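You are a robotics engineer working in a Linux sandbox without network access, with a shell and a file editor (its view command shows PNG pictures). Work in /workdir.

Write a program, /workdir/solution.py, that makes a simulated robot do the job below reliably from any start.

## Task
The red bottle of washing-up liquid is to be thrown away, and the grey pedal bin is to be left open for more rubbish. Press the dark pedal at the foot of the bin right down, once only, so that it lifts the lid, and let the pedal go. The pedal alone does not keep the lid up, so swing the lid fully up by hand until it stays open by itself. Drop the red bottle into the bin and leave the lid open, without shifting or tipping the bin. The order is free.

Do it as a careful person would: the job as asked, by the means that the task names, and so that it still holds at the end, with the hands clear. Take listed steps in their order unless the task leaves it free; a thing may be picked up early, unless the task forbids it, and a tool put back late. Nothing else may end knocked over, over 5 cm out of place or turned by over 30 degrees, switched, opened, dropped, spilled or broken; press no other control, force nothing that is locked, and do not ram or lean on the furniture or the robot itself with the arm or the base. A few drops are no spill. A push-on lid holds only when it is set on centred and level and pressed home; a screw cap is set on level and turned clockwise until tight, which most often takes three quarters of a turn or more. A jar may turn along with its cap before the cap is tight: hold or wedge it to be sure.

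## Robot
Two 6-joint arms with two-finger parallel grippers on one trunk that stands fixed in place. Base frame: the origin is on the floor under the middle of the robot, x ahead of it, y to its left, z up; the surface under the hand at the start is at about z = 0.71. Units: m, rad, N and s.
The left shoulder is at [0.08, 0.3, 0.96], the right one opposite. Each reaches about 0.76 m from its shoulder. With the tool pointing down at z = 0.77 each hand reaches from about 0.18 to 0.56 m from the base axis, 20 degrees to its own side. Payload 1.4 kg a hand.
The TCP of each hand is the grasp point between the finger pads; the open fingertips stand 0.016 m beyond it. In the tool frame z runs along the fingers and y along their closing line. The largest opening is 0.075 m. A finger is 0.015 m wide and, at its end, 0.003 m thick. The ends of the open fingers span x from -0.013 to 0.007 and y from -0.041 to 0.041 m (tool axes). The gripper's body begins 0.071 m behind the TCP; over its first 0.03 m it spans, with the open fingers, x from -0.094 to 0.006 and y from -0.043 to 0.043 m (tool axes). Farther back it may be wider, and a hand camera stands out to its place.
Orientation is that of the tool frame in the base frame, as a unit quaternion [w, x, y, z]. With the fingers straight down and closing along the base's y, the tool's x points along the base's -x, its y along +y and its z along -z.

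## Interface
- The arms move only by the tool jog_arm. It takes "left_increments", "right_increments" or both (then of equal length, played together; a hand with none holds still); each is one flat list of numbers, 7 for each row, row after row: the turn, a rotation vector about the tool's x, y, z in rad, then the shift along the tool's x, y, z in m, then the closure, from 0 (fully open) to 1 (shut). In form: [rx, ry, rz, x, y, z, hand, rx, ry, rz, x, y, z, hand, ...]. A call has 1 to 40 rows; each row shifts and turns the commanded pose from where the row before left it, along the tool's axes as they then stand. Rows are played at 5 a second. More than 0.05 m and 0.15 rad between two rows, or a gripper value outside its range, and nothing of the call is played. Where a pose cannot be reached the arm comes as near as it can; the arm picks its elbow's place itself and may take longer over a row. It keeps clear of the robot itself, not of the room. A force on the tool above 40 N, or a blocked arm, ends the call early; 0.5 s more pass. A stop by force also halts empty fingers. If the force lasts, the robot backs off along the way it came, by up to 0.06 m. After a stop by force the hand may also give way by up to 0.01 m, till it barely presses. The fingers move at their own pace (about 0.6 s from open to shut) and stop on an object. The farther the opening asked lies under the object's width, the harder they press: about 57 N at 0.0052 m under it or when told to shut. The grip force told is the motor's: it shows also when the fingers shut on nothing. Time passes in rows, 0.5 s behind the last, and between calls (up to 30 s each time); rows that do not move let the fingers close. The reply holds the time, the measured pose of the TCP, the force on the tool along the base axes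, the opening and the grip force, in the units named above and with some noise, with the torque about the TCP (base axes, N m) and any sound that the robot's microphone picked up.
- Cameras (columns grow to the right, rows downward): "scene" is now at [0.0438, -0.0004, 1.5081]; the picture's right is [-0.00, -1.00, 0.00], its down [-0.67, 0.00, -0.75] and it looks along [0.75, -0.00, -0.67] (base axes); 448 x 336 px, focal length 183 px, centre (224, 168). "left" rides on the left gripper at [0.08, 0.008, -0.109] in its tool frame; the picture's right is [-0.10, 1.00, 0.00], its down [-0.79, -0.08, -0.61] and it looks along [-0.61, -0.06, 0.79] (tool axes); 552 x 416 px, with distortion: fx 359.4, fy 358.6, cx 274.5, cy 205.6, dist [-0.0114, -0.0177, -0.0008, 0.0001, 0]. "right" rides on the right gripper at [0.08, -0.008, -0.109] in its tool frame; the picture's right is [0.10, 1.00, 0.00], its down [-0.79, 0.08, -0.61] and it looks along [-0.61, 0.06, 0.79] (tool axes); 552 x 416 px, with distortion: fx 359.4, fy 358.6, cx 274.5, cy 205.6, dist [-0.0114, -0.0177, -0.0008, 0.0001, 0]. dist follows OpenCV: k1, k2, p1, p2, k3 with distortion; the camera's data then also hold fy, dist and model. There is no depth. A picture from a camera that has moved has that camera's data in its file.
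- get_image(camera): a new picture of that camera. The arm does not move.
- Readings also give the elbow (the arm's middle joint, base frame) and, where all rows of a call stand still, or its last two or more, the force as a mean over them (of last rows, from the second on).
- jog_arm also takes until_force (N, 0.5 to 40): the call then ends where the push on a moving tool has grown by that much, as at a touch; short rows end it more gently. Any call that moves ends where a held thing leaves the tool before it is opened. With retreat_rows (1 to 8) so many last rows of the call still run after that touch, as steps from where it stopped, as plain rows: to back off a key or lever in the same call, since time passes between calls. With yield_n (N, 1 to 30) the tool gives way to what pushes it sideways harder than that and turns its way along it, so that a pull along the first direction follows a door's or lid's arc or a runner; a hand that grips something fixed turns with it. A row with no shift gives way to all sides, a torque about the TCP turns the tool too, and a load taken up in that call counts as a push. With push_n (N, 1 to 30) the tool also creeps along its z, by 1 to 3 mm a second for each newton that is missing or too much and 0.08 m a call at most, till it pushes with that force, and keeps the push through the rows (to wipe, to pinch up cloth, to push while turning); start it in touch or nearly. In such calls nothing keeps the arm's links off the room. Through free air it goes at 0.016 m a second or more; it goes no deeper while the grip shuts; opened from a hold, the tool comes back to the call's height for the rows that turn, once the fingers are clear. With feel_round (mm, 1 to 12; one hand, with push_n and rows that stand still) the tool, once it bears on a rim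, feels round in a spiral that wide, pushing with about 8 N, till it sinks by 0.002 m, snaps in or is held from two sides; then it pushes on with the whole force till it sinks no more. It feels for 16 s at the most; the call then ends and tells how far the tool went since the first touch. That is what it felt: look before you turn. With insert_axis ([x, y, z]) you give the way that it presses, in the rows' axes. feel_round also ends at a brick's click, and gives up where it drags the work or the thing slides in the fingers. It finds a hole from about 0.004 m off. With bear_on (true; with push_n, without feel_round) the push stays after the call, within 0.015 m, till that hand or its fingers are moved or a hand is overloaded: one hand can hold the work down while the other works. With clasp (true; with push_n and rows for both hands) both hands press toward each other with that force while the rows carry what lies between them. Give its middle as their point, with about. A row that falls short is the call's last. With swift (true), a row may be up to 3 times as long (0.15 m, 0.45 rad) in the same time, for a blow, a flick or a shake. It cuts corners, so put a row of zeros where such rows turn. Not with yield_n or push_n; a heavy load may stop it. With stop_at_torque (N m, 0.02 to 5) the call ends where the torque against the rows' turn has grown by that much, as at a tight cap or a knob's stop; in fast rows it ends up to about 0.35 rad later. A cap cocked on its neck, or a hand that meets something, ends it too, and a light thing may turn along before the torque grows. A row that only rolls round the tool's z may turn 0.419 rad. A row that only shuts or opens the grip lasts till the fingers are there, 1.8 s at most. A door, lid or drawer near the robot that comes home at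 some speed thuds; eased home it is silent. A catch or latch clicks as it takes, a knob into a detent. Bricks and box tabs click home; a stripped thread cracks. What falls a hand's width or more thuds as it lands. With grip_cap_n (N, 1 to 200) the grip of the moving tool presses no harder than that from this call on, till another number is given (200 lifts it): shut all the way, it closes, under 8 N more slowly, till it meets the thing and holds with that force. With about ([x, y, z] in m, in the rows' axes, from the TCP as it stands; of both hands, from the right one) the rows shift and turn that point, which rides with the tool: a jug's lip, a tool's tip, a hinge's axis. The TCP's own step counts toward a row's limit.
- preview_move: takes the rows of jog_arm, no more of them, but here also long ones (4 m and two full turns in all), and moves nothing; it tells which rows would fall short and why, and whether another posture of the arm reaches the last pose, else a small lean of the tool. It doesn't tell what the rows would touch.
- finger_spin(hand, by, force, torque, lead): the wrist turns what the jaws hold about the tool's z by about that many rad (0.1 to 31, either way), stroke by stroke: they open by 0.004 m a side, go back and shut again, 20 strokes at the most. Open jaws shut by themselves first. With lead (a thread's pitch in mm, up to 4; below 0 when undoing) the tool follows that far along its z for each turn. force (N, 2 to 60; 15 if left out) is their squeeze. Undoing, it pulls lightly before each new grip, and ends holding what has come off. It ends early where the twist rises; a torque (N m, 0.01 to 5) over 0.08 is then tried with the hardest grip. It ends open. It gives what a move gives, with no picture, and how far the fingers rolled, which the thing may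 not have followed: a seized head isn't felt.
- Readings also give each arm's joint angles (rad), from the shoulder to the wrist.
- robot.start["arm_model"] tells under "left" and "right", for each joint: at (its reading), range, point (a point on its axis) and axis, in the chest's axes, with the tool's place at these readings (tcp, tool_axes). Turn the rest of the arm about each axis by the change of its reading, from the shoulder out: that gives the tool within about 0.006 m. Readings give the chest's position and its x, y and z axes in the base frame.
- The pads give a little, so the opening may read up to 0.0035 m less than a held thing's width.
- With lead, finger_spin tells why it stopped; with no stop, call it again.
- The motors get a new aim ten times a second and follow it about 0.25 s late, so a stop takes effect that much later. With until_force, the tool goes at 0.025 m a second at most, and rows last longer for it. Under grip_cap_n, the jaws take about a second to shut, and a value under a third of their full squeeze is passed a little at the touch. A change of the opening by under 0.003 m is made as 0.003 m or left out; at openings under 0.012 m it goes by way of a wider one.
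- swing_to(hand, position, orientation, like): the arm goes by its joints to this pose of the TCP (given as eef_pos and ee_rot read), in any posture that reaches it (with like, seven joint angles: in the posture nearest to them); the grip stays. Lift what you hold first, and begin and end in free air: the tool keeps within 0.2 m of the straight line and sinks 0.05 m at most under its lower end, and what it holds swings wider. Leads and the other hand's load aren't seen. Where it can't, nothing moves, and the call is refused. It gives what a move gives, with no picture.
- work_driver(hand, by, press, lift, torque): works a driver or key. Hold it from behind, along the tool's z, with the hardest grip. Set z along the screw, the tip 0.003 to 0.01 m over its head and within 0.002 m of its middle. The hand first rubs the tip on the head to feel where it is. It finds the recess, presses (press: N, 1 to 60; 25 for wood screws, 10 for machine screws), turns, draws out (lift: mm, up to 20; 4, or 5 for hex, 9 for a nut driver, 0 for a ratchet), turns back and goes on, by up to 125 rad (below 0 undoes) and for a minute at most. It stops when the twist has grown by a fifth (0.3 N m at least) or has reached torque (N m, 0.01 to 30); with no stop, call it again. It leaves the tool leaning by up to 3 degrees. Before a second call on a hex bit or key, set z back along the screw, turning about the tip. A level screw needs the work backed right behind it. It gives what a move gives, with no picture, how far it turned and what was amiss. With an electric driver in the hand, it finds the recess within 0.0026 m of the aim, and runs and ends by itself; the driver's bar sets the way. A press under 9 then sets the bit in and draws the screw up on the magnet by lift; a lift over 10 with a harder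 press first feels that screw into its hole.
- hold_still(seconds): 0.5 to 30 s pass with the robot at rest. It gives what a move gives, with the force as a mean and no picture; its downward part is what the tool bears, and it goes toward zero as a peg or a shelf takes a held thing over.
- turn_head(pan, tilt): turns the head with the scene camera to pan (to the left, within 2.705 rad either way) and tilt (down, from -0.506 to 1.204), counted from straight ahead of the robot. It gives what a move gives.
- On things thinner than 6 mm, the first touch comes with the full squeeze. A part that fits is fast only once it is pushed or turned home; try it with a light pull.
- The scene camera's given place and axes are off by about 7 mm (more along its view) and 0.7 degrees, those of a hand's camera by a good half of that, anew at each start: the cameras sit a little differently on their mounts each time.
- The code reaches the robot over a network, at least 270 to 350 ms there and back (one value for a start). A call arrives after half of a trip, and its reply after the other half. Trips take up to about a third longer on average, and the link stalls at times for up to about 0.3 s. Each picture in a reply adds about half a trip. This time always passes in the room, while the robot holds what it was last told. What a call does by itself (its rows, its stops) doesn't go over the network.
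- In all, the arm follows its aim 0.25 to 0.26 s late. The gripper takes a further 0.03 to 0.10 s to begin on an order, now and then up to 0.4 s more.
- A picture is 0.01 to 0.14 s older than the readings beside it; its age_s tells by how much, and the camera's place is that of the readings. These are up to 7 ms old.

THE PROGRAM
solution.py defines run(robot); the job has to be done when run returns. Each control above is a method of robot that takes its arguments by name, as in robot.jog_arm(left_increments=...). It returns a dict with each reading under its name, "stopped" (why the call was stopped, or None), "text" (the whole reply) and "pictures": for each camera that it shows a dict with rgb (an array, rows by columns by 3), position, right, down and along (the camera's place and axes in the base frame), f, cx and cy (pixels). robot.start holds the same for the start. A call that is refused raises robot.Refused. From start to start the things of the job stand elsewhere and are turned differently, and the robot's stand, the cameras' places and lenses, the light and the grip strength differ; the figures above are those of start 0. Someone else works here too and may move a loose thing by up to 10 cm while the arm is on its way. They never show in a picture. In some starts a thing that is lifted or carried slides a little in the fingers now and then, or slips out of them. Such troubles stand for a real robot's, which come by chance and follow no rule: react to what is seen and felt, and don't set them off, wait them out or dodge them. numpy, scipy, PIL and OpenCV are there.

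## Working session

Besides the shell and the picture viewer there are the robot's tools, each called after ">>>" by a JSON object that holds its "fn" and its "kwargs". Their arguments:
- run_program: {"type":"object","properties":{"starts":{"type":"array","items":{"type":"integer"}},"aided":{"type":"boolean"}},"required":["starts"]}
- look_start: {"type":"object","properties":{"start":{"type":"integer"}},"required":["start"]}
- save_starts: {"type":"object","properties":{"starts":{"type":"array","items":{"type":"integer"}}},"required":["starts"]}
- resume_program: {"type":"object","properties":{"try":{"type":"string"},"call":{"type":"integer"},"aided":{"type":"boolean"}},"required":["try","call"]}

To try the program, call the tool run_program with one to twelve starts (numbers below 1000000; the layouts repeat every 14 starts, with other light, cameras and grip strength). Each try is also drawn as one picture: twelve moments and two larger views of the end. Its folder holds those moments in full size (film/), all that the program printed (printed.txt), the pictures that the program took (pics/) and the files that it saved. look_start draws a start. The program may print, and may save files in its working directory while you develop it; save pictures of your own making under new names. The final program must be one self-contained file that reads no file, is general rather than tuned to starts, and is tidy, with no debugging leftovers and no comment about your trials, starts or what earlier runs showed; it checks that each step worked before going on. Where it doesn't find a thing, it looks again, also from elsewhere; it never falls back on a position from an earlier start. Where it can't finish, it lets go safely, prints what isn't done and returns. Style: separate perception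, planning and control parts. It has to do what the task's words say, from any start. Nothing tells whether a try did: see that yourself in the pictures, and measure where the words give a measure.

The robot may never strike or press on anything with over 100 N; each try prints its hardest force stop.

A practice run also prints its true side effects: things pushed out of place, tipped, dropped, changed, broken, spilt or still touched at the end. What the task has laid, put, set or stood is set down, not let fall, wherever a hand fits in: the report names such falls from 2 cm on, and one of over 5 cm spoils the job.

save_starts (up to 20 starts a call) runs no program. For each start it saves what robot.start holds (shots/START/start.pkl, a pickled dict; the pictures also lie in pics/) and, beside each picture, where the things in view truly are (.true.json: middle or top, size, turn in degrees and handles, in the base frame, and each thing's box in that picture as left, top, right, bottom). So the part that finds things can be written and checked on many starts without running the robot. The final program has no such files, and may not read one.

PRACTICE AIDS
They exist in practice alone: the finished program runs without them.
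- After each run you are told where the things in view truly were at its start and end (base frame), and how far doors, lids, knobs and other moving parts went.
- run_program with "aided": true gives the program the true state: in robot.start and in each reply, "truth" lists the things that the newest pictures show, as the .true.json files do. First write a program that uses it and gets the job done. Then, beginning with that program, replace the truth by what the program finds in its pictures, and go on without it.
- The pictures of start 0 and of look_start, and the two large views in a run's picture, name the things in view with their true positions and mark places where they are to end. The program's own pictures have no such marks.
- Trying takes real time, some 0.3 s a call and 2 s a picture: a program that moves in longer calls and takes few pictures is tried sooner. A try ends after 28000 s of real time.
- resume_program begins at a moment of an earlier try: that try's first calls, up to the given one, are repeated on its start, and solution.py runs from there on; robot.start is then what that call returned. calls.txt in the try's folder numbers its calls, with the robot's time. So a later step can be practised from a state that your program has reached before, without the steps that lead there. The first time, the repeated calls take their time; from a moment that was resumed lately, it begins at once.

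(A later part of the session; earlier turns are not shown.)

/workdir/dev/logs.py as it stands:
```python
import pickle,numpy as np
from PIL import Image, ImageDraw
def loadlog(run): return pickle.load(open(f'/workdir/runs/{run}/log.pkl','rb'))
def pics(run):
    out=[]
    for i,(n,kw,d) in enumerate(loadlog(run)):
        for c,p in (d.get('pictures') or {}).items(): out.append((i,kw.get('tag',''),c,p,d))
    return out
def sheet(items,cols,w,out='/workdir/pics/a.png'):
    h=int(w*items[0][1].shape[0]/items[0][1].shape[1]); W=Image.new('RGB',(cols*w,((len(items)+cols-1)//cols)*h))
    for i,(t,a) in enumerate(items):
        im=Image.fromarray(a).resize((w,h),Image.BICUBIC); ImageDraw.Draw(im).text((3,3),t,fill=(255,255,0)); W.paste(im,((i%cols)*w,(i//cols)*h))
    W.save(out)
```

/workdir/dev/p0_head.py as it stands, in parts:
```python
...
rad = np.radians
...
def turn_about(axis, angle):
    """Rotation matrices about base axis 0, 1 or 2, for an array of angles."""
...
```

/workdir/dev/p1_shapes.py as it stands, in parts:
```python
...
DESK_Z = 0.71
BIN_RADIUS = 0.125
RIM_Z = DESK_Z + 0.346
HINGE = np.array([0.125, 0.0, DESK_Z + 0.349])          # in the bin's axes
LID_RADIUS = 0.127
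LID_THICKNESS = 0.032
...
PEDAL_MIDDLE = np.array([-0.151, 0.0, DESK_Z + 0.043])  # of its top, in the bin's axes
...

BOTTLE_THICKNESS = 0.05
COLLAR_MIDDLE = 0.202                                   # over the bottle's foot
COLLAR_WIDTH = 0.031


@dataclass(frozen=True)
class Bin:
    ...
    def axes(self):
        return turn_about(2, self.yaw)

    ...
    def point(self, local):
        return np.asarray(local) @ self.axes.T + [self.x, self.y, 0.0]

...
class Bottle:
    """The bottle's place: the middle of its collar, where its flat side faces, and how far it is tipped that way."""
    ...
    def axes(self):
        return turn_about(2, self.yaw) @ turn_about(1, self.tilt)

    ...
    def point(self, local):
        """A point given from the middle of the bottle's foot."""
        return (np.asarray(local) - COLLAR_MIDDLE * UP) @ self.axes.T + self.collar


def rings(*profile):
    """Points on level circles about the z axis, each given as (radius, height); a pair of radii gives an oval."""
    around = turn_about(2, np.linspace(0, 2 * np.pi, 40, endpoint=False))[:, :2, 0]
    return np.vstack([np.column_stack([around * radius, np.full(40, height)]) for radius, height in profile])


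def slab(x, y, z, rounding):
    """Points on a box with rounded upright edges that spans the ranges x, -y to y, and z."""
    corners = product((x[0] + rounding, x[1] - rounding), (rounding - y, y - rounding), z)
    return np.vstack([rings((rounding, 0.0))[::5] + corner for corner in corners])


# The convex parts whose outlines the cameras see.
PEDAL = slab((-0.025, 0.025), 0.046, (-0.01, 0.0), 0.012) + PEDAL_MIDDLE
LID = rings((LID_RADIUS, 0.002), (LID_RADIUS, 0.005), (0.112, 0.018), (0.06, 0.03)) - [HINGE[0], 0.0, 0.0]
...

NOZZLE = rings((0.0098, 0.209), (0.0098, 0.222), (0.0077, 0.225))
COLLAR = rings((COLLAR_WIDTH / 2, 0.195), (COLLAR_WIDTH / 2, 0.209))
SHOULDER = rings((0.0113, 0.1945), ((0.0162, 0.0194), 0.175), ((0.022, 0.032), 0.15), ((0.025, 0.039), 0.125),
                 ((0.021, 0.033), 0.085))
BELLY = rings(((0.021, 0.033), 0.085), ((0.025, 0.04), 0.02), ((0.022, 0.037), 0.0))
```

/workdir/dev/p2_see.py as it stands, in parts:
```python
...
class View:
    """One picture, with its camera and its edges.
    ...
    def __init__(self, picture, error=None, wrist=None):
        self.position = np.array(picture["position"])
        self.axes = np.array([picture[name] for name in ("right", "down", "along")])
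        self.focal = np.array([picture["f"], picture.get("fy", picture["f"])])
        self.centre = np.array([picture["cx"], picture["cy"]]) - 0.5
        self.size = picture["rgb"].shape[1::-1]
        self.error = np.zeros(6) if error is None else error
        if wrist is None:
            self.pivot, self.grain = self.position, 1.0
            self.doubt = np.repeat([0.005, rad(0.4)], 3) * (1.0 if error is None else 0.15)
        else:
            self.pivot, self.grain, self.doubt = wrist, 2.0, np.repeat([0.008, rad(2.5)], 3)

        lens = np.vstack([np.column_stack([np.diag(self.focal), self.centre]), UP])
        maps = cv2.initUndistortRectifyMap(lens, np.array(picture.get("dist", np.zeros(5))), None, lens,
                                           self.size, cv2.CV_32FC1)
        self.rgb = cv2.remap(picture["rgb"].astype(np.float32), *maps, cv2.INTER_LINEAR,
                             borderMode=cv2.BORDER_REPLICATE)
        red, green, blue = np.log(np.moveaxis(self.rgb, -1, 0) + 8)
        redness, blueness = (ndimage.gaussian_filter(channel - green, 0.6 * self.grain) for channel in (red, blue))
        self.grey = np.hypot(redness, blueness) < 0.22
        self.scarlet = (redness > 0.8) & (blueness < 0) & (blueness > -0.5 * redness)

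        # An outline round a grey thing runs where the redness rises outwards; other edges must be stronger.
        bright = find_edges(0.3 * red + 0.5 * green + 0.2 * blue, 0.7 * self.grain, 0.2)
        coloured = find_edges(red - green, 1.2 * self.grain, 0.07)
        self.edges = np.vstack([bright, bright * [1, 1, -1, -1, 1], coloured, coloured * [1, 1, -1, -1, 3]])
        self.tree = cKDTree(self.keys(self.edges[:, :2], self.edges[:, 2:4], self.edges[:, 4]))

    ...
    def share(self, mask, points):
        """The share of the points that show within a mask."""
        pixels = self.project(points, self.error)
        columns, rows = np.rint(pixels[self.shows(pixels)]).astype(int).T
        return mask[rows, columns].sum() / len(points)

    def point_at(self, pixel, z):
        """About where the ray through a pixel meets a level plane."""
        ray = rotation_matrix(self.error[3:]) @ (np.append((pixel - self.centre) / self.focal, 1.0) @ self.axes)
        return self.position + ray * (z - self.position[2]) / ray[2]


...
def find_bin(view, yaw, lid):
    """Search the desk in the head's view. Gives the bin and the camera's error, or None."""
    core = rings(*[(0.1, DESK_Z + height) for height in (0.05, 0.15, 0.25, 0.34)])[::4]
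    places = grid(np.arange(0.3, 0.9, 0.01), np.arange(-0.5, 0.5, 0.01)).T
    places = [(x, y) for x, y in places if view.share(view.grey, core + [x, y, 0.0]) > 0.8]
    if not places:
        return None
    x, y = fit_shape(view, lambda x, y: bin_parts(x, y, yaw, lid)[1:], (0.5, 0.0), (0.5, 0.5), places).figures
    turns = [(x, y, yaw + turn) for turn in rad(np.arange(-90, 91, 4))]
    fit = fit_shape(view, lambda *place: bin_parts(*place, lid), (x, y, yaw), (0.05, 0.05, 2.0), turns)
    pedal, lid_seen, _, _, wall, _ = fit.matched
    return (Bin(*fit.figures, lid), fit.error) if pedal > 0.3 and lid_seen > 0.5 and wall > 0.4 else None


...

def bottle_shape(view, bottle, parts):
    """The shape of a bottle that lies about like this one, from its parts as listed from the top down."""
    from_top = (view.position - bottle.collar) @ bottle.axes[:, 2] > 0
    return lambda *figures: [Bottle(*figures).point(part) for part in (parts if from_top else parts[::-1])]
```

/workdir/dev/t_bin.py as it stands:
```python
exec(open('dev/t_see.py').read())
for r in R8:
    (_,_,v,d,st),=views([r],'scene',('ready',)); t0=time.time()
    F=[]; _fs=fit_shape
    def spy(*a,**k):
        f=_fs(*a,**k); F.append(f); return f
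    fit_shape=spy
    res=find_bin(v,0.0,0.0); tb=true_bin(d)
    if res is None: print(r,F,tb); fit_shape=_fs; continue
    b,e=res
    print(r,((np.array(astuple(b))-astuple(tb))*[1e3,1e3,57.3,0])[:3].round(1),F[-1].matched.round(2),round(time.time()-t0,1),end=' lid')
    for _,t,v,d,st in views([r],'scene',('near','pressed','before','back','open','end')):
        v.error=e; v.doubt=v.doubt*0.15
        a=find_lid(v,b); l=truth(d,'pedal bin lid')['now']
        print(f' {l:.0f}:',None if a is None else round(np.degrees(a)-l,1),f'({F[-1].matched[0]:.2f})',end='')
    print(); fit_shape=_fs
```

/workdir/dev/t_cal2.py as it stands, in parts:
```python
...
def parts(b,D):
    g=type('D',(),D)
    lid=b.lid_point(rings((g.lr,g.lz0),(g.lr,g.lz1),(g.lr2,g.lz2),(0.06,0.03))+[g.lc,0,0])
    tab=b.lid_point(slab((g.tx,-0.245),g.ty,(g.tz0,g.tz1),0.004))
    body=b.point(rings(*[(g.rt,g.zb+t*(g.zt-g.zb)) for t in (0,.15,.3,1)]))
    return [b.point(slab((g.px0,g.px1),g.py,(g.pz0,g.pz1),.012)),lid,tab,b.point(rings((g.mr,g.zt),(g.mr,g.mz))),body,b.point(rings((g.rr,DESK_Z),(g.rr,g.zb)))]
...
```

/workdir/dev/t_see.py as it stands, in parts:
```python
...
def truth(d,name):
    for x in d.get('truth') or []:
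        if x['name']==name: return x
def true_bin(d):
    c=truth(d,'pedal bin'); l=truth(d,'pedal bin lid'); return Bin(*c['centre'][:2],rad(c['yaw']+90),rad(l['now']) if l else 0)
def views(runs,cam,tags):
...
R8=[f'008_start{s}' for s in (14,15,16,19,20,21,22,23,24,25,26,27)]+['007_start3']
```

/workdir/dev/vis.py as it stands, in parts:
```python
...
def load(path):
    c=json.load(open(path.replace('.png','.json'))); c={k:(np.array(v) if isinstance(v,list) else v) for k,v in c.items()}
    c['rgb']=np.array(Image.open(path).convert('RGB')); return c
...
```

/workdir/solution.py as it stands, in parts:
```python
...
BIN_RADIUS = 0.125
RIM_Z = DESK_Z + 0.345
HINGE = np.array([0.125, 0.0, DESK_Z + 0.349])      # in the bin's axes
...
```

```bash
cd /workdir; python3 - <<'E'
s=open('dev/p1_shapes.py').read()
a=s.index("PEDAL = slab"); b=s.index("NOZZLE =")
s=s[:a]+'''PEDAL = slab((-0.024, 0.024), 0.046, (-0.009, 0.0), 0.012) + PEDAL_MIDDLE
LID = rings((LID_RADIUS, 0.001), (LID_RADIUS, 0.0055), (0.112, 0.018), (0.06, 0.03)) - [0.123, 0.0, 0.0]
TAB = slab((-0.2675, -0.245), 0.0345, (0.001, 0.008), 0.004)
RIM = rings((0.123, RIM_Z - 0.011), (0.123, RIM_Z))
WALL = rings(*[(0.122, DESK_Z + height) for height in (0.02, 0.07, 0.12, 0.334)])
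FOOT = rings((BIN_RADIUS, DESK_Z), (BIN_RADIUS, DESK_Z + 0.02))

'''+s[b:]
s=s.replace("RIM_Z = DESK_Z + 0.346","RIM_Z = DESK_Z + 0.345").replace("LID_RADIUS = 0.127","LID_RADIUS = 0.126")
open('dev/p1_shapes.py','w').write(s)
s=open('dev/p2_see.py').read()
s=s.replace("np.repeat([0.005, rad(0.4)], 3)","np.repeat([0.006, rad(0.35)], 3)")
s=s.replace("for turn in rad(np.arange(-90, 91, 4))]","for turn in rad(np.arange(-80, 81, 8))]").replace("(0.05, 0.05, 2.0), turns)","(0.05, 0.05, 2.0), turns, len(turns))")
s=s.replace("if pedal > 0.3 and lid_seen > 0.5 and wall > 0.4 else None","if pedal > 0.42 and lid_seen > 0.6 and wall > 0.6 else None")
open('dev/p2_see.py','w').write(s)
E
time python3 dev/t_bin.py | cut -c1-400
cat > dev/t_bin2.py <<'E'
exec(open('dev/t_see.py').read())
for s in range(14):
    st=pickle.load(open(f'shots/{s}/start.pkl','rb')); v=View(st['pictures']['scene']); tb=true_bin({'truth':json.load(open(f'shots/{s}/pics/000_scene.true.json'))['things']})
    F=[]; _fs=fit_shape
    def spy(*a,**k):
        f=_fs(*a,**k); F.append(f); return f
    fit_shape=spy; res=find_bin(v,0.0,0.0); fit_shape=_fs
    print(s,res is not None,((F[-1].figures-astuple(tb)[:3])*[1e3,1e3,57.3]).round(1),F[-1].matched.round(2))
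E
python3 dev/t_bin2.py
```

```text
008_start14 [5.6 4.5 0.8] [0.57 0.86 0.65 0.82 0.89 0.88] 1.3 lid -0: 0.2 (0.86) 68: 0.0 (0.84) 68: 0.0 (0.67) 88: 0.2 (0.73) 94: 0.0 (0.73) 94: 0.3 (0.91) 94: 0.3 (0.90)
008_start15 [ 1.5  2.6 -0.6] [0.57 0.91 0.69 0.85 0.88 0.91] 1.3 lid -0: 0.2 (0.91) 68: 0.0 (0.84) 68: -0.2 (0.66) 82: -0.1 (0.71) 94: 0.2 (0.73) 94: 0.4 (0.89) 94: 0.5 (0.89)
008_start16 [10.1  1.8 -0.3] [0.62 0.91 0.66 0.82 0.88 0.89] 1.5 lid -0: 0.0 (0.90) 68: 0.1 (0.83) 68: 0.1 (0.68) 90: 0.3 (0.75) 94: 0.4 (0.76) 94: 0.8 (0.89) 94: 0.9 (0.90)
008_start19 [-10.4 -10.7  -0.8] [0.59 0.86 0.69 0.8  0.88 0.9 ] 1.7 lid -0: 0.2 (0.86) 68: 0.1 (0.85) 68: -0.1 (0.67) 82: -0.2 (0.71) 94: -0.0 (0.74) 94: 0.4 (0.91) 94: 0.6 (0.91)
008_start20 [ 0.7  2.7 -0.4] [0.68 0.81 0.59 0.88 0.82 0.86] 1.3 lid -0: -0.1 (0.82) 68: 0.2 (0.83) 68: 0.1 (0.70) 81: 0.3 (0.72) 94: 0.1 (0.79) 94: 1.0 (0.85) 94: 1.0 (0.84)
008_start21 [2.  7.4 0.5] [0.6  0.9  0.67 0.83 0.87 0.89] 1.6 lid -0: 0.3 (0.90) 68: 0.0 (0.85) 68: -0.1 (0.67) 85: -0.3 (0.74) 94: -0.4 (0.77) 94: 0.2 (0.91) 94: 0.4 (0.90)
008_start22 [ 9.6 -8.1 -0.2] [0.56 0.87 0.64 0.84 0.88 0.88] 1.4 lid -0: 0.2 (0.87) 68: 0.1 (0.84) 68: -0.0 (0.66) 84: -0.3 (0.71) 94: 0.1 (0.73) 94: 0.6 (0.90) 94: 0.5 (0.91)
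008_start23 [ 5.3 10.   0.2] [0.54 0.87 0.71 0.83 0.88 0.85] 1.4 lid -0: 0.3 (0.87) 68: -0.1 (0.85) 68: -0.0 (0.65) 86: 0.3 (0.72) 94: 0.6 (0.72) 94: 0.8 (0.90) 94: 0.6 (0.91)
008_start24 [-5.4  0.1  0.4] [0.55 0.89 0.71 0.83 0.89 0.9 ] 1.6 lid -0: 0.2 (0.90) 68: 0.1 (0.84) 68: -0.2 (0.66) 83: -0.3 (0.72) 94: 0.2 (0.74) 94: 0.5 (0.90) 94: 0.4 (0.90)
008_start25 [ 3.5 -5.7 -1. ] [0.66 0.88 0.78 0.82 0.87 0.85] 1.4 lid -0: 0.0 (0.88) 68: 0.0 (0.83) 68: -0.1 (0.67) 84: -0.7 (0.74) 94: 0.0 (0.76) 94: 0.9 (0.89) 94: 0.8 (0.89)
008_start26 [-5.2 -5.4 -0.4] [0.58 0.87 0.73 0.83 0.89 0.9 ] 0.8 lid -0: 0.1 (0.87) 68: 0.0 (0.83) 68: -0.4 (0.66) 82: -0.3 (0.70) 94: -0.5 (0.74) 94: -0.1 (0.89) 94: -0.2 (0.89)
008_start27 [15.4 -9.1 -0.1] [0.61 0.89 0.75 0.85 0.89 0.9 ] 1.6 lid -0: 0.3 (0.90) 68: 0.1 (0.85) 68: 0.1 (0.65) 84: 0.1 (0.69) 94: 0.7 (0.71) 94: 0.8 (0.89) 94: 0.7 (0.89)
007_start3 [3.4 4.  0.3] [0.68 0.79 0.74 0.84 0.86 0.86] 1.2 lid -0: -0.1 (0.79) 68: 0.6 (0.82) 68: 0.2 (0.65) 82: 0.5 (0.75) 94: 0.5 (0.75) 94: 1.5 (0.82) 94: 1.6 (0.83)
0 True [-5.8  0.5 -0.3] [0.59 0.89 0.64 0.75 0.88 0.9 ]
1 True [ -3.9 -11.   -0.6] [0.62 0.89 0.74 0.85 0.89 0.91]
2 True [-2.3 -0.2 -0.2] [0.58 0.89 0.66 0.82 0.86 0.84]
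3 True [3.6 4.2 0.2] [0.7  0.79 0.76 0.85 0.86 0.84]
4 True [ 1.4 -6.4 -0.6] [0.65 0.89 0.76 0.85 0.88 0.89]
5 True [10.9 -2.5 -0. ] [0.63 0.9  0.76 0.82 0.9  0.86]
6 True [ 1.5 -5.7 -0.1] [0.68 0.83 0.61 0.83 0.79 0.84]
7 True [ 3.5 -1.9 -0.1] [0.6  0.85 0.73 0.83 0.86 0.91]
8 True [2.4 3.1 0. ] [0.6  0.9  0.69 0.84 0.9  0.89]
9 True [-6.3 -7.9 -1. ] [0.58 0.89 0.69 0.76 0.87 0.9 ]
10 True [  6.7 -10.6   0.1] [0.6  0.9  0.74 0.83 0.89 0.89]
11 True [ 0.4 -3.3 -0. ] [0.55 0.89 0.69 0.82 0.89 0.86]
12 True [6.  7.  0.4] [0.68 0.88 0.67 0.84 0.9  0.87]
13 True [-4.1  6.8  0.2] [0.6  0.89 0.63 0.78 0.87 0.89]
real	0m37.675s
user	0m37.773s
sys	0m0.197s
```

```bash
cd /workdir; cat >> dev/p2_see.py <<'E'
def find_bottle(view):
    """Search a view for the bottle, standing or lying on the desk. Gives it, or None."""
    red_core = rings((0.008, 0.12), (0.008, 0.135), (0.008, 0.15))[::10]
    blobs, count = ndimage.label(view.scarlet)
    sizes = np.bincount(blobs.ravel())
    found = []
    for blob in sorted(range(1, count + 1), key=lambda blob: -sizes[blob])[:3]:
        pixel = np.array(ndimage.center_of_mass(blobs == blob))[::-1]
        standing = [Bottle(*view.point_at(pixel, DESK_Z + 0.135)[:2] + (dx, dy), STANDING_Z, yaw, 0.0)
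                    for dx, dy, yaw in product(*[np.arange(-0.05, 0.051, 0.01)] * 2, rad([0, 45, 90, 135]))]
        lying = [Bottle(*(view.point_at(pixel, LYING_Z) + turn_about(2, yaw) @ (along, across, 0.0))[:2], LYING_Z,
                        yaw, np.pi / 2)
                 for along, across, yaw in product(np.arange(0.03, 0.14, 0.01), (-0.01, 0.0, 0.01),
                                                   rad(np.arange(0, 360, 10)))]
        for trials, spread in ((standing, (0.1, 0.1, 0.001, 3.0, rad(1))), (lying, (0.1, 0.1, 0.005, 3.0, rad(4)))):
            trials = [bottle for bottle in trials if view.share(view.scarlet, bottle.point(red_core)) > 0.6]
            if trials:
                middle = trials[len(trials) // 2]
                fit = fit_shape(view, bottle_shape(view, (NOZZLE, COLLAR, SHOULDER, BELLY)), astuple(middle), spread,
                                [astuple(bottle) for bottle in trials], tries=10)
                found.append(fit)
    return found


def find_cap(view, bottle):
    """Find the bottle's cap in a hand's near view. Gives the bottle and the hand's error, or None."""
    spread = (0.01, 0.01, 0.001, rad(20), rad(1)) if bottle.upright else (0.01, 0.01, 0.004, rad(4), rad(3))
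    fit = fit_shape(view, bottle_shape(view, (NOZZLE, COLLAR, SHOULDER)), astuple(bottle), spread, tries=10)
    return fit


E
python3 - <<'E'
s=open('/workdir/dev/p2_see.py').read()
a=s.index("def bottle_shape"); b=s.index("def find_bottle")
s=s[:a]+'''def bottle_shape(view, parts):
    """The shape of these parts of the bottle, listed from the top down, as the view has them before it."""
    def shape(*figures):
        bottle = Bottle(*figures)
        from_top = (view.position - bottle.collar) @ bottle.axes[:, 2] > 0
        return [bottle.point(part) for part in (parts if from_top else parts[::-1])]
    return shape


'''+s[b:]
open('/workdir/dev/p2_see.py','w').write(s)
s=open('/workdir/dev/p1_shapes.py').read()
s=s.replace("BOTTLE_THICKNESS = 0.05\n","").replace("COLLAR_WIDTH = 0.031\n","COLLAR_WIDTH = 0.031\nSTANDING_Z, LYING_Z = DESK_Z + COLLAR_MIDDLE, DESK_Z + 0.025    # the collar's heights\n")
open('/workdir/dev/p1_shapes.py','w').write(s)
E
cat > dev/t_bot.py <<'E'
exec(open('dev/t_see.py').read())
for r in R8:
    for _,t,v,d,st in views([r],'scene',('start','open','end')):
        t0=time.time(); w=truth(st,'washing-up liquid'); F=find_bottle(v)
        print(r[4:],t,round(time.time()-t0,1),*[f"[{'S' if abs(f.figures[4])<.5 else 'L'} {f.score:.0f} {((f.figures[:2]-w['centre'][:2])*1e3).round()} {f.matched.round(1)}]" for f in sorted(F,key=lambda f:-f.score)[:3]])
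E
time python3 dev/t_bot.py
```

```text
start14 start 0.9 [S 33 [-3.  1.] [0.6 0.8 0.8 0.8]] [L 18 [-25. -10.] [0.5 0.5 0.5 0.4]]
start14 open 0.9 [S 32 [-3.  1.] [0.6 0.8 0.7 0.8]] [L 17 [-26.  -9.] [0.5 0.5 0.5 0.4]]
start14 end 0.0
start15 start 1.1 [S 36 [ 9. 12.] [0.6 0.8 0.8 0.8]] [L 19 [  0. -10.] [0.3 0.4 0.7 0.3]]
start15 open 1.1 [S 37 [ 9. 12.] [0.6 0.9 0.7 0.8]] [L 20 [ 3. -7.] [0.4 0.3 0.8 0.3]]
start15 end 0.1
start16 start 1.0 [S 30 [3. 1.] [0.6 0.8 0.8 0.7]] [L 14 [-21. -22.] [0.3 0.4 0.6 0.3]]
start16 open 0.9 [S 29 [4. 0.] [0.5 0.8 0.8 0.7]] [L 15 [-21. -23.] [0.3 0.3 0.6 0.4]]
start16 end 0.0
start19 start 0.9 [S 34 [ -1. -15.] [0.5 0.6 0.8 0.6]] [L 17 [ -6. -24.] [0.5 0.4 0.5 0.4]]
start19 open 0.9 [S 34 [ -1. -15.] [0.5 0.6 0.8 0.6]] [L 16 [-9.  1.] [0.3 0.5 0.6 0.2]]
start19 end 0.0
start20 start 1.6 [S 35 [-5.  0.] [0.5 0.8 0.8 0.8]] [L 21 [166.  13.] [0.6 0.7 0.4 0. ]] [S 17 [-31.   0.] [0.5 0.2 0.6 0.4]]
start20 open 1.6 [S 36 [-5.  0.] [0.5 0.8 0.8 0.8]] [L 21 [168.  15.] [0.6 0.7 0.3 0. ]] [S 18 [-27.   0.] [0.5 0.2 0.6 0.5]]
start20 end 0.0
start21 start 1.5 [S 32 [-12.   7.] [0.6 0.7 0.8 0.8]] [L 21 [-35.  14.] [0.4 0.2 0.8 0.5]] [S 15 [-35.  -1.] [0.4 0.2 0.6 0.4]]
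start21 open 1.4 [S 31 [-13.   6.] [0.6 0.7 0.8 0.8]] [L 22 [-33.  15.] [0.5 0.3 0.8 0.5]] [S 14 [-37.  -1.] [0.3 0.2 0.6 0.4]]
start21 end 0.0
start22 start 1.5 [S 43 [ -3. -11.] [0.6 0.8 0.8 0.8]] [S 32 [-10. -15.] [0.5 0.3 0.7 0.7]] [L 23 [-12.   7.] [0.3 0.4 0.7 0.3]]
start22 open 2.0 [S 43 [ -4. -11.] [0.6 0.8 0.8 0.8]] [S 42 [ -6. -13.] [0.6 0.7 0.8 0.8]] [L 24 [-12.   6.] [0.4 0.5 0.7 0.4]]
start22 end 0.3
start23 start 1.1 [S 44 [ 5. 13.] [0.7 0.8 0.8 0.8]] [L 18 [ 0. -3.] [0.4 0.6 0.5 0.2]]
start23 open 1.1 [S 44 [ 5. 13.] [0.7 0.8 0.7 0.8]] [L 17 [-13.  -7.] [0.4 0.5 0.5 0.3]]
start23 end 0.3
start24 start 0.9 [S 38 [-1.  0.] [0.6 0.8 0.8 0.7]] [L 20 [  7. -16.] [0.3 0.4 0.7 0.3]]
start24 open 0.9 [S 37 [-1.  0.] [0.5 0.8 0.7 0.7]] [L 18 [-6. -0.] [0.6 0.3 0.5 0.4]]
start24 end 0.1
start25 start 2.0 [S 41 [ 1. -5.] [0.7 0.8 0.8 0.8]] [S 41 [ 3. -4.] [0.7 0.8 0.8 0.8]] [L 24 [-3. 17.] [0.3 0.4 0.7 0.5]]
start25 open 1.6 [S 40 [ 3. -4.] [0.7 0.8 0.7 0.8]] [L 24 [-6. 16.] [0.3 0.4 0.7 0.5]] [S 20 [-21. -15.] [0.5 0.2 0.6 0.4]]
start25 end 0.2
start26 start 1.1 [S 37 [ 2. -2.] [0.6 0.8 0.7 0.7]] [L 15 [-25.  -9.] [0.5 0.5 0.4 0.4]]
start26 open 1.1 [S 37 [ 1. -1.] [0.6 0.8 0.7 0.7]] [L 16 [-24.  -8.] [0.5 0.5 0.3 0.4]]
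start26 end 0.3
start27 start 1.1 [S 45 [ 4. -9.] [0.7 0.7 0.7 0.8]] [L 24 [-2.  5.] [0.3 0.5 0.6 0.4]]
start27 open 1.1 [S 46 [ 6. -8.] [0.6 0.9 0.7 0.8]] [L 23 [-2.  5.] [0.4 0.5 0.6 0.4]]
start27 end 0.3
start3 start 1.0 [S 28 [13.  7.] [0.6 0.8 0.7 0.7]] [L 14 [28.  0.] [0.4 0.5 0.5 0.5]]
start3 open 1.0 [S 28 [12.  7.] [0.6 0.8 0.7 0.7]] [L 13 [-12.  -8.] [0.5 0.5 0.3 0.5]]
start3 end 0.3
real	0m35.800s
user	0m35.694s
sys	0m0.240s
```

```bash
cd /workdir; ls dev; cat dev/mk.sh; cat dev/p0_head.py dev/p1_shapes.py dev/p2_see.py
```

```text
dbg.py
e1.py
e2.py
e3.py
e4.py
e5.py
e6.py
lib0.py
logs.py
mk.sh
p0_head.py
p1_shapes.py
p2_see.py
p3_arm.py
p4_plan.py
p5_ctl.py
sheet.py
t_bin.py
t_bin2.py
t_bot.py
t_cal.py
t_cal2.py
t_cal3.py
t_plan.py
t_plan2.py
t_see.py
t_stiff.py
vis.py
#!/bin/bash
cd /workdir/dev; cat p[0-5]*.py dbg.py $1 > ../solution.py; python3 -m py_compile ../solution.py
"""Throw the red bottle into the pedal bin and leave the lid open.

One hand holds the pedal down while the other swings the lid fully up. Then the
bottle is taken by its neck, lowered into the bin and let go.

The file has four parts: the shapes of the things, perception (pictures to
places), planning (places to clear arm paths) and control (the steps of the job,
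each with its check). Units are m, rad, N and s, in the robot's base frame.
"""
from dataclasses import astuple, dataclass, replace
from itertools import product

import cv2
import numpy as np
from scipy import ndimage
from scipy.spatial import cKDTree, distance
from scipy.spatial.transform import Rotation, Slerp

rad = np.radians
UP = np.array([0.0, 0.0, 1.0])


class Unfinished(Exception):
    """A step of the job could not be done."""


def turn_about(axis, angle):
    """Rotation matrices about base axis 0, 1 or 2, for an array of angles."""
    angle = np.asarray(angle, float)
    i, j = (axis + 1) % 3, (axis + 2) % 3
    out = np.zeros(angle.shape + (3, 3))
    out[..., axis, axis] = 1.0
    out[..., i, i] = out[..., j, j] = np.cos(angle)
    out[..., j, i] = np.sin(angle)
    out[..., i, j] = -np.sin(angle)
    return out


def rotation_vector(matrix):
    return Rotation.from_matrix(matrix).as_rotvec()


def rotation_matrix(vector):
    return Rotation.from_rotvec(vector).as_matrix()


def length(vectors):
    return np.linalg.norm(vectors, axis=-1)


def unit(vectors):
    return vectors / length(vectors)[..., None]


def grid(*axes):
    """Every combination of the given values, one array for each axis."""
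    return np.array(list(product(*axes)), float).T


# ------------------------------------------------------------------ shapes

DESK_Z = 0.71

BIN_RADIUS = 0.125
RIM_Z = DESK_Z + 0.345
HINGE = np.array([0.125, 0.0, DESK_Z + 0.349])          # in the bin's axes
LID_RADIUS = 0.126
LID_THICKNESS = 0.032
LID_BY_PEDAL = rad(68)                                  # as far as the pedal lifts the lid
LID_OPEN = rad(94)
PEDAL_MIDDLE = np.array([-0.151, 0.0, DESK_Z + 0.043])  # of its top, in the bin's axes
PEDAL_TRAVEL = 0.028

COLLAR_MIDDLE = 0.202                                   # over the bottle's foot
COLLAR_WIDTH = 0.031
STANDING_Z, LYING_Z = DESK_Z + COLLAR_MIDDLE, DESK_Z + 0.025    # the collar's heights


@dataclass(frozen=True)
class Bin:
    """The bin's place. Its own x runs from the pedal to the hinge."""
    x: float
    y: float
    yaw: float
    lid: float

    @property
    def axes(self):
        return turn_about(2, self.yaw)

    @property
    def lid_axes(self):
        return self.axes @ turn_about(1, self.lid)

    def point(self, local):
        return np.asarray(local) @ self.axes.T + [self.x, self.y, 0.0]

    def lid_point(self, local):
        """A point given from the hinge, in the axes of the shut lid."""
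        return np.asarray(local) @ self.lid_axes.T + self.point(HINGE)


@dataclass(frozen=True)
class Bottle:
    """The bottle's place: the middle of its collar, where its flat side faces, and how far it is tipped that way."""
    x: float
    y: float
    z: float
    yaw: float
    tilt: float

    @property
    def collar(self):
        return np.array([self.x, self.y, self.z])

    @property
    def axes(self):
        return turn_about(2, self.yaw) @ turn_about(1, self.tilt)

    @property
    def upright(self):
        return abs(self.tilt) < rad(30)

    def point(self, local):
        """A point given from the middle of the bottle's foot."""
        return (np.asarray(local) - COLLAR_MIDDLE * UP) @ self.axes.T + self.collar


def rings(*profile):
    """Points on level circles about the z axis, each given as (radius, height); a pair of radii gives an oval."""
    around = turn_about(2, np.linspace(0, 2 * np.pi, 40, endpoint=False))[:, :2, 0]
    return np.vstack([np.column_stack([around * radius, np.full(40, height)]) for radius, height in profile])


def slab(x, y, z, rounding):
    """Points on a box with rounded upright edges that spans the ranges x, -y to y, and z."""
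    corners = product((x[0] + rounding, x[1] - rounding), (rounding - y, y - rounding), z)
    return np.vstack([rings((rounding, 0.0))[::5] + corner for corner in corners])


# The convex parts whose outlines the cameras see.
PEDAL = slab((-0.024, 0.024), 0.046, (-0.009, 0.0), 0.012) + PEDAL_MIDDLE
LID = rings((LID_RADIUS, 0.001), (LID_RADIUS, 0.0055), (0.112, 0.018), (0.06, 0.03)) - [0.123, 0.0, 0.0]
TAB = slab((-0.2675, -0.245), 0.0345, (0.001, 0.008), 0.004)
RIM = rings((0.123, RIM_Z - 0.011), (0.123, RIM_Z))
WALL = rings(*[(0.122, DESK_Z + height) for height in (0.02, 0.07, 0.12, 0.334)])
FOOT = rings((BIN_RADIUS, DESK_Z), (BIN_RADIUS, DESK_Z + 0.02))

NOZZLE = rings((0.0098, 0.209), (0.0098, 0.222), (0.0077, 0.225))
COLLAR = rings((COLLAR_WIDTH / 2, 0.195), (COLLAR_WIDTH / 2, 0.209))
SHOULDER = rings((0.0113, 0.1945), ((0.0162, 0.0194), 0.175), ((0.022, 0.032), 0.15), ((0.025, 0.039), 0.125),
                 ((0.021, 0.033), 0.085))
BELLY = rings(((0.021, 0.033), 0.085), ((0.025, 0.04), 0.02), ((0.022, 0.037), 0.0))


# -------------------------------------------------------------- perception

class View:
    """One picture, with its camera and its edges.

    The camera is not quite where it is said to be. Its error is a shift and a turn about a pivot: the
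    camera itself on the head, the wrist on a hand. It is expected within doubt of the given error.
    """
    TURN_COST = 6.0     # what an edge's wrong direction counts as, in grains for each radian

    def __init__(self, picture, error=None, wrist=None):
        self.position = np.array(picture["position"])
        self.axes = np.array([picture[name] for name in ("right", "down", "along")])
        self.focal = np.array([picture["f"], picture.get("fy", picture["f"])])
        self.centre = np.array([picture["cx"], picture["cy"]]) - 0.5
        self.size = picture["rgb"].shape[1::-1]
        self.error = np.zeros(6) if error is None else error
        if wrist is None:
            self.pivot, self.grain = self.position, 1.0
            self.doubt = np.repeat([0.006, rad(0.35)], 3) * (1.0 if error is None else 0.15)
        else:
            self.pivot, self.grain, self.doubt = wrist, 2.0, np.repeat([0.008, rad(2.5)], 3)

        lens = np.vstack([np.column_stack([np.diag(self.focal), self.centre]), UP])
        maps = cv2.initUndistortRectifyMap(lens, np.array(picture.get("dist", np.zeros(5))), None, lens,
                                           self.size, cv2.CV_32FC1)
        self.rgb = cv2.remap(picture["rgb"].astype(np.float32), *maps, cv2.INTER_LINEAR,
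                             borderMode=cv2.BORDER_REPLICATE)
        red, green, blue = np.log(np.moveaxis(self.rgb, -1, 0) + 8)
        redness, blueness = (ndimage.gaussian_filter(channel - green, 0.6 * self.grain) for channel in (red, blue))
        self.grey = np.hypot(redness, blueness) < 0.22
        self.scarlet = (redness > 0.8) & (blueness < 0) & (blueness > -0.5 * redness)

        # An outline round a grey thing runs where the redness rises outwards; other edges must be stronger.
        bright = find_edges(0.3 * red + 0.5 * green + 0.2 * blue, 0.7 * self.grain, 0.2)
        coloured = find_edges(red - green, 1.2 * self.grain, 0.07)
        self.edges = np.vstack([bright, bright * [1, 1, -1, -1, 1], coloured, coloured * [1, 1, -1, -1, 3]])
        self.tree = cKDTree(self.keys(self.edges[:, :2], self.edges[:, 2:4], self.edges[:, 4]))

    def keys(self, pixels, normals, faintness):
        return np.column_stack([pixels / self.grain, self.TURN_COST * normals, faintness])

    def nearest_edges(self, pixels, normals, reach):
        """For each outline point, the edge that suits it best, and how well (0 to 1)."""
        keys = self.keys(pixels, normals, np.zeros(len(pixels)))
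        misfit, index = self.tree.query(keys, distance_upper_bound=3 * reach)
        return self.edges[np.minimum(index, len(self.edges) - 1), :2], np.exp(-0.5 * (misfit / reach) ** 2)

    def project(self, points, error):
        moved = (points - self.pivot - error[:3]) @ rotation_matrix(error[3:]) + self.pivot
        local = (moved - self.position) @ self.axes.T
        return self.centre + self.focal * local[..., :2] / np.maximum(local[..., 2:], 0.02)

    def shows(self, pixels):
        return np.all((pixels > 2) & (pixels < np.subtract(self.size, 3)), -1)

    def share(self, mask, points):
        """The share of the points that show within a mask."""
        pixels = self.project(points, self.error)
        columns, rows = np.rint(pixels[self.shows(pixels)]).astype(int).T
        return mask[rows, columns].sum() / len(points)

    def point_at(self, pixel, z):
        """About where the ray through a pixel meets a level plane."""
        ray = rotation_matrix(self.error[3:]) @ (np.append((pixel - self.centre) / self.focal, 1.0) @ self.axes)
        return self.position + ray * (z - self.position[2]) / ray[2]


def find_edges(channel, blur, clear_step):
    """Rows (x, y, uphill x, uphill y, faintness) for the edges of a channel; a clear step has faintness 1."""
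    dx, dy = (ndimage.gaussian_filter(channel, blur, order) for order in ((0, 1), (1, 0)))
    step = np.hypot(dx, dy) * blur * np.sqrt(2 * np.pi)
    rows, columns = np.nonzero(step > clear_step / 4)
    pixels, normals = np.column_stack([columns, rows]), unit(np.column_stack([dx[rows, columns], dy[rows, columns]]))
    before, here, after = (ndimage.map_coordinates(step, (pixels + way * normals).T[::-1], order=1, mode="nearest")
                           for way in (-1, 0, 1))
    offset = 0.5 * (after - before) / np.maximum(2 * here - before - after, 1e-9)
    return np.column_stack([pixels + offset[:, None] * normals, normals, clear_step / here])[here > np.maximum(before, after)]


class Outline:
    """Evenly spaced points on what a view shows of the outlines of convex parts, given nearest first."""

    def __init__(self, view, parts, error):
        corners = view.project(np.vstack(parts), error)
        pieces, nearer, first = [], [], 0
        for number, part in enumerate(parts):
            hull = cv2.convexHull(corners[first:first + len(part)].astype(np.float32), returnPoints=False)[:, 0]
            ends = first + np.append(hull, hull[0])
            first += len(part)
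            sides = np.diff(corners[ends], axis=0)
            outward = unit(sides + 1e-9)[:, ::-1] * [1, -1]
            marks = np.append(0.0, np.cumsum(length(sides)))
            side, share = np.divmod(np.interp(np.arange(0, marks[-1], 2 * view.grain), marks, range(len(ends))), 1)
            side = side.astype(int)
            pixels = corners[ends[side]] + share[:, None] * sides[side]
            seen = view.shows(pixels)
            for normals, levels in nearer:
                seen &= (pixels @ normals.T - levels).max(-1) > view.grain
            nearer.append((outward, (corners[ends[:-1]] * outward).sum(-1)))
            pieces.append([item[seen] for item in (ends[side], ends[side + 1], share, pixels, outward[side],
                                                   np.full(len(side), number))])
        self.start, self.end, self.share, self.pixels, self.normals, self.part = map(np.concatenate, zip(*pieces))

    def moved(self, corners):
        return corners[self.start] + self.share[:, None] * (corners[self.end] - corners[self.start])


@dataclass(frozen=True)
class Fit:
    """A shape's figures and the camera's error that lay its outline on a view's edges, and how well."""
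    figures: np.ndarray
    error: np.ndarray
    score: float
    matched: np.ndarray     # for each part, the share of its outline that lies on edges


def fit_shape(view, shape, guess, spread, trials=None, tries=6):
    """Fit shape(*figures), a list of convex parts, to a view.

    The figures are expected within spread of guess. The fit begins from the best few of the trial
    figures; without any, figures and camera errors are drawn from what is expected.
    """
    expected, spread = np.append(guess, view.error), np.append(spread, view.doubt)
    if trials is None:
        states = expected + spread * np.random.default_rng(0).normal(size=(1500, len(spread)))
    else:
        states = np.array([np.append(figures, view.error) for figures in trials])

    def match(state, reach):
        outline = Outline(view, shape(*state[:-6]), state[-6:])
        return outline, *view.nearest_edges(outline.pixels, outline.normals, reach)

    def refine(state):
        for reach in (5.0, 4.0, 3.0, 3.0, 2.0, 2.0, 1.5, 1.5, 1.5):
            outline, edges, weights = match(state, reach)
            nudged = [outline.moved(view.project(np.vstack(shape(*other[:-6])), other[-6:]))
                      for other in state + 1e-3 * np.diag(spread)]
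            slopes = ((nudged - outline.pixels) * outline.normals).sum(-1) / 1e-3 / view.grain
            misses = ((edges - outline.pixels) * outline.normals).sum(-1) / view.grain
            weighted = 2 * slopes * weights / reach ** 2
            state = state + spread * np.linalg.solve(weighted @ slopes.T + np.eye(len(state)),
                                                     weighted @ misses - (state - expected) / spread)
        outline, _, weights = match(state, 1.5)
        sums, counts = (np.bincount(outline.part, each, len(shape(*guess))) for each in (weights, None))
        score = (weights - 0.2).sum() - 0.5 * np.sum(((state - expected) / spread) ** 2)
        return Fit(state[:-6], state[-6:], score, sums / np.maximum(counts, 5))

    rough = [(match(state, 3.0)[2] - 0.5).sum() for state in states]
    return max(map(refine, states[np.argsort(rough)[-tries:]]), key=lambda fit: fit.score)


def bin_parts(*figures):
    bin_ = Bin(*figures)
    return [bin_.point(PEDAL), bin_.lid_point(LID), bin_.lid_point(TAB), *map(bin_.point, (RIM, WALL, FOOT))]


def find_bin(view, yaw, lid):
    """Search the desk in the head's view. Gives the bin and the camera's error, or None."""
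    core = rings(*[(0.1, DESK_Z + height) for height in (0.05, 0.15, 0.25, 0.34)])[::4]
    places = grid(np.arange(0.3, 0.9, 0.01), np.arange(-0.5, 0.5, 0.01)).T
    places = [(x, y) for x, y in places if view.share(view.grey, core + [x, y, 0.0]) > 0.8]
    if not places:
        return None
    x, y = fit_shape(view, lambda x, y: bin_parts(x, y, yaw, lid)[1:], (0.5, 0.0), (0.5, 0.5), places).figures
    turns = [(x, y, yaw + turn) for turn in rad(np.arange(-80, 81, 8))]
    fit = fit_shape(view, lambda *place: bin_parts(*place, lid), (x, y, yaw), (0.05, 0.05, 2.0), turns, len(turns))
    pedal, lid_seen, _, _, wall, _ = fit.matched
    return (Bin(*fit.figures, lid), fit.error) if pedal > 0.42 and lid_seen > 0.6 and wall > 0.6 else None


def find_lid(view, bin_):
    """How far the lid stands open in the head's view, or None."""
    def shape(*figures):
        return bin_parts(*figures)[1:]

    trials = [astuple(replace(bin_, lid=angle)) for angle in rad(np.arange(0, 101, 2))]
    fit = fit_shape(view, shape, astuple(bin_), (0.001, 0.001, rad(1), 2.0), trials, tries=4)
    return fit.figures[3] if fit.matched[0] > 0.35 else None


def find_pedal(view, bin_):
    """Find the pedal in a hand's view. Gives the bin and the hand's error, or None."""
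    def shape(*place):
        return [Bin(*place, 0.0).point(part) for part in (PEDAL, WALL, FOOT)]

    fit = fit_shape(view, shape, astuple(bin_)[:3], (0.004, 0.004, rad(2)), tries=10)
    pedal, wall, _ = fit.matched
    return (Bin(*fit.figures, bin_.lid), fit.error) if pedal > 0.45 and wall > 0.4 else None


def bottle_shape(view, parts):
    """The shape of these parts of the bottle, listed from the top down, as the view has them before it."""
    def shape(*figures):
        bottle = Bottle(*figures)
        from_top = (view.position - bottle.collar) @ bottle.axes[:, 2] > 0
        return [bottle.point(part) for part in (parts if from_top else parts[::-1])]
    return shape


def find_bottle(view):
    """Search a view for the bottle, standing or lying on the desk. Gives it, or None."""
    red_core = rings((0.008, 0.12), (0.008, 0.135), (0.008, 0.15))[::10]
    blobs, count = ndimage.label(view.scarlet)
    sizes = np.bincount(blobs.ravel())
    found = []
    for blob in sorted(range(1, count + 1), key=lambda blob: -sizes[blob])[:3]:
        pixel = np.array(ndimage.center_of_mass(blobs == blob))[::-1]
        standing = [Bottle(*view.point_at(pixel, DESK_Z + 0.135)[:2] + (dx, dy), STANDING_Z, yaw, 0.0)
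                    for dx, dy, yaw in product(*[np.arange(-0.05, 0.051, 0.01)] * 2, rad([0, 45, 90, 135]))]
        lying = [Bottle(*(view.point_at(pixel, LYING_Z) + turn_about(2, yaw) @ (along, across, 0.0))[:2], LYING_Z,
                        yaw, np.pi / 2)
                 for along, across, yaw in product(np.arange(0.03, 0.14, 0.01), (-0.01, 0.0, 0.01),
                                                   rad(np.arange(0, 360, 10)))]
        for trials, spread in ((standing, (0.1, 0.1, 0.001, 3.0, rad(1))), (lying, (0.1, 0.1, 0.005, 3.0, rad(4)))):
            trials = [bottle for bottle in trials if view.share(view.scarlet, bottle.point(red_core)) > 0.6]
            if trials:
                middle = trials[len(trials) // 2]
                fit = fit_shape(view, bottle_shape(view, (NOZZLE, COLLAR, SHOULDER, BELLY)), astuple(middle), spread,
                                [astuple(bottle) for bottle in trials], tries=10)
                found.append(fit)
    return found


def find_cap(view, bottle):
    """Find the bottle's cap in a hand's near view. Gives the bottle and the hand's error, or None."""
    spread = (0.01, 0.01, 0.001, rad(20), rad(1)) if bottle.upright else (0.01, 0.01, 0.004, rad(4), rad(3))
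    fit = fit_shape(view, bottle_shape(view, (NOZZLE, COLLAR, SHOULDER)), astuple(bottle), spread, tries=10)
    return fit
```

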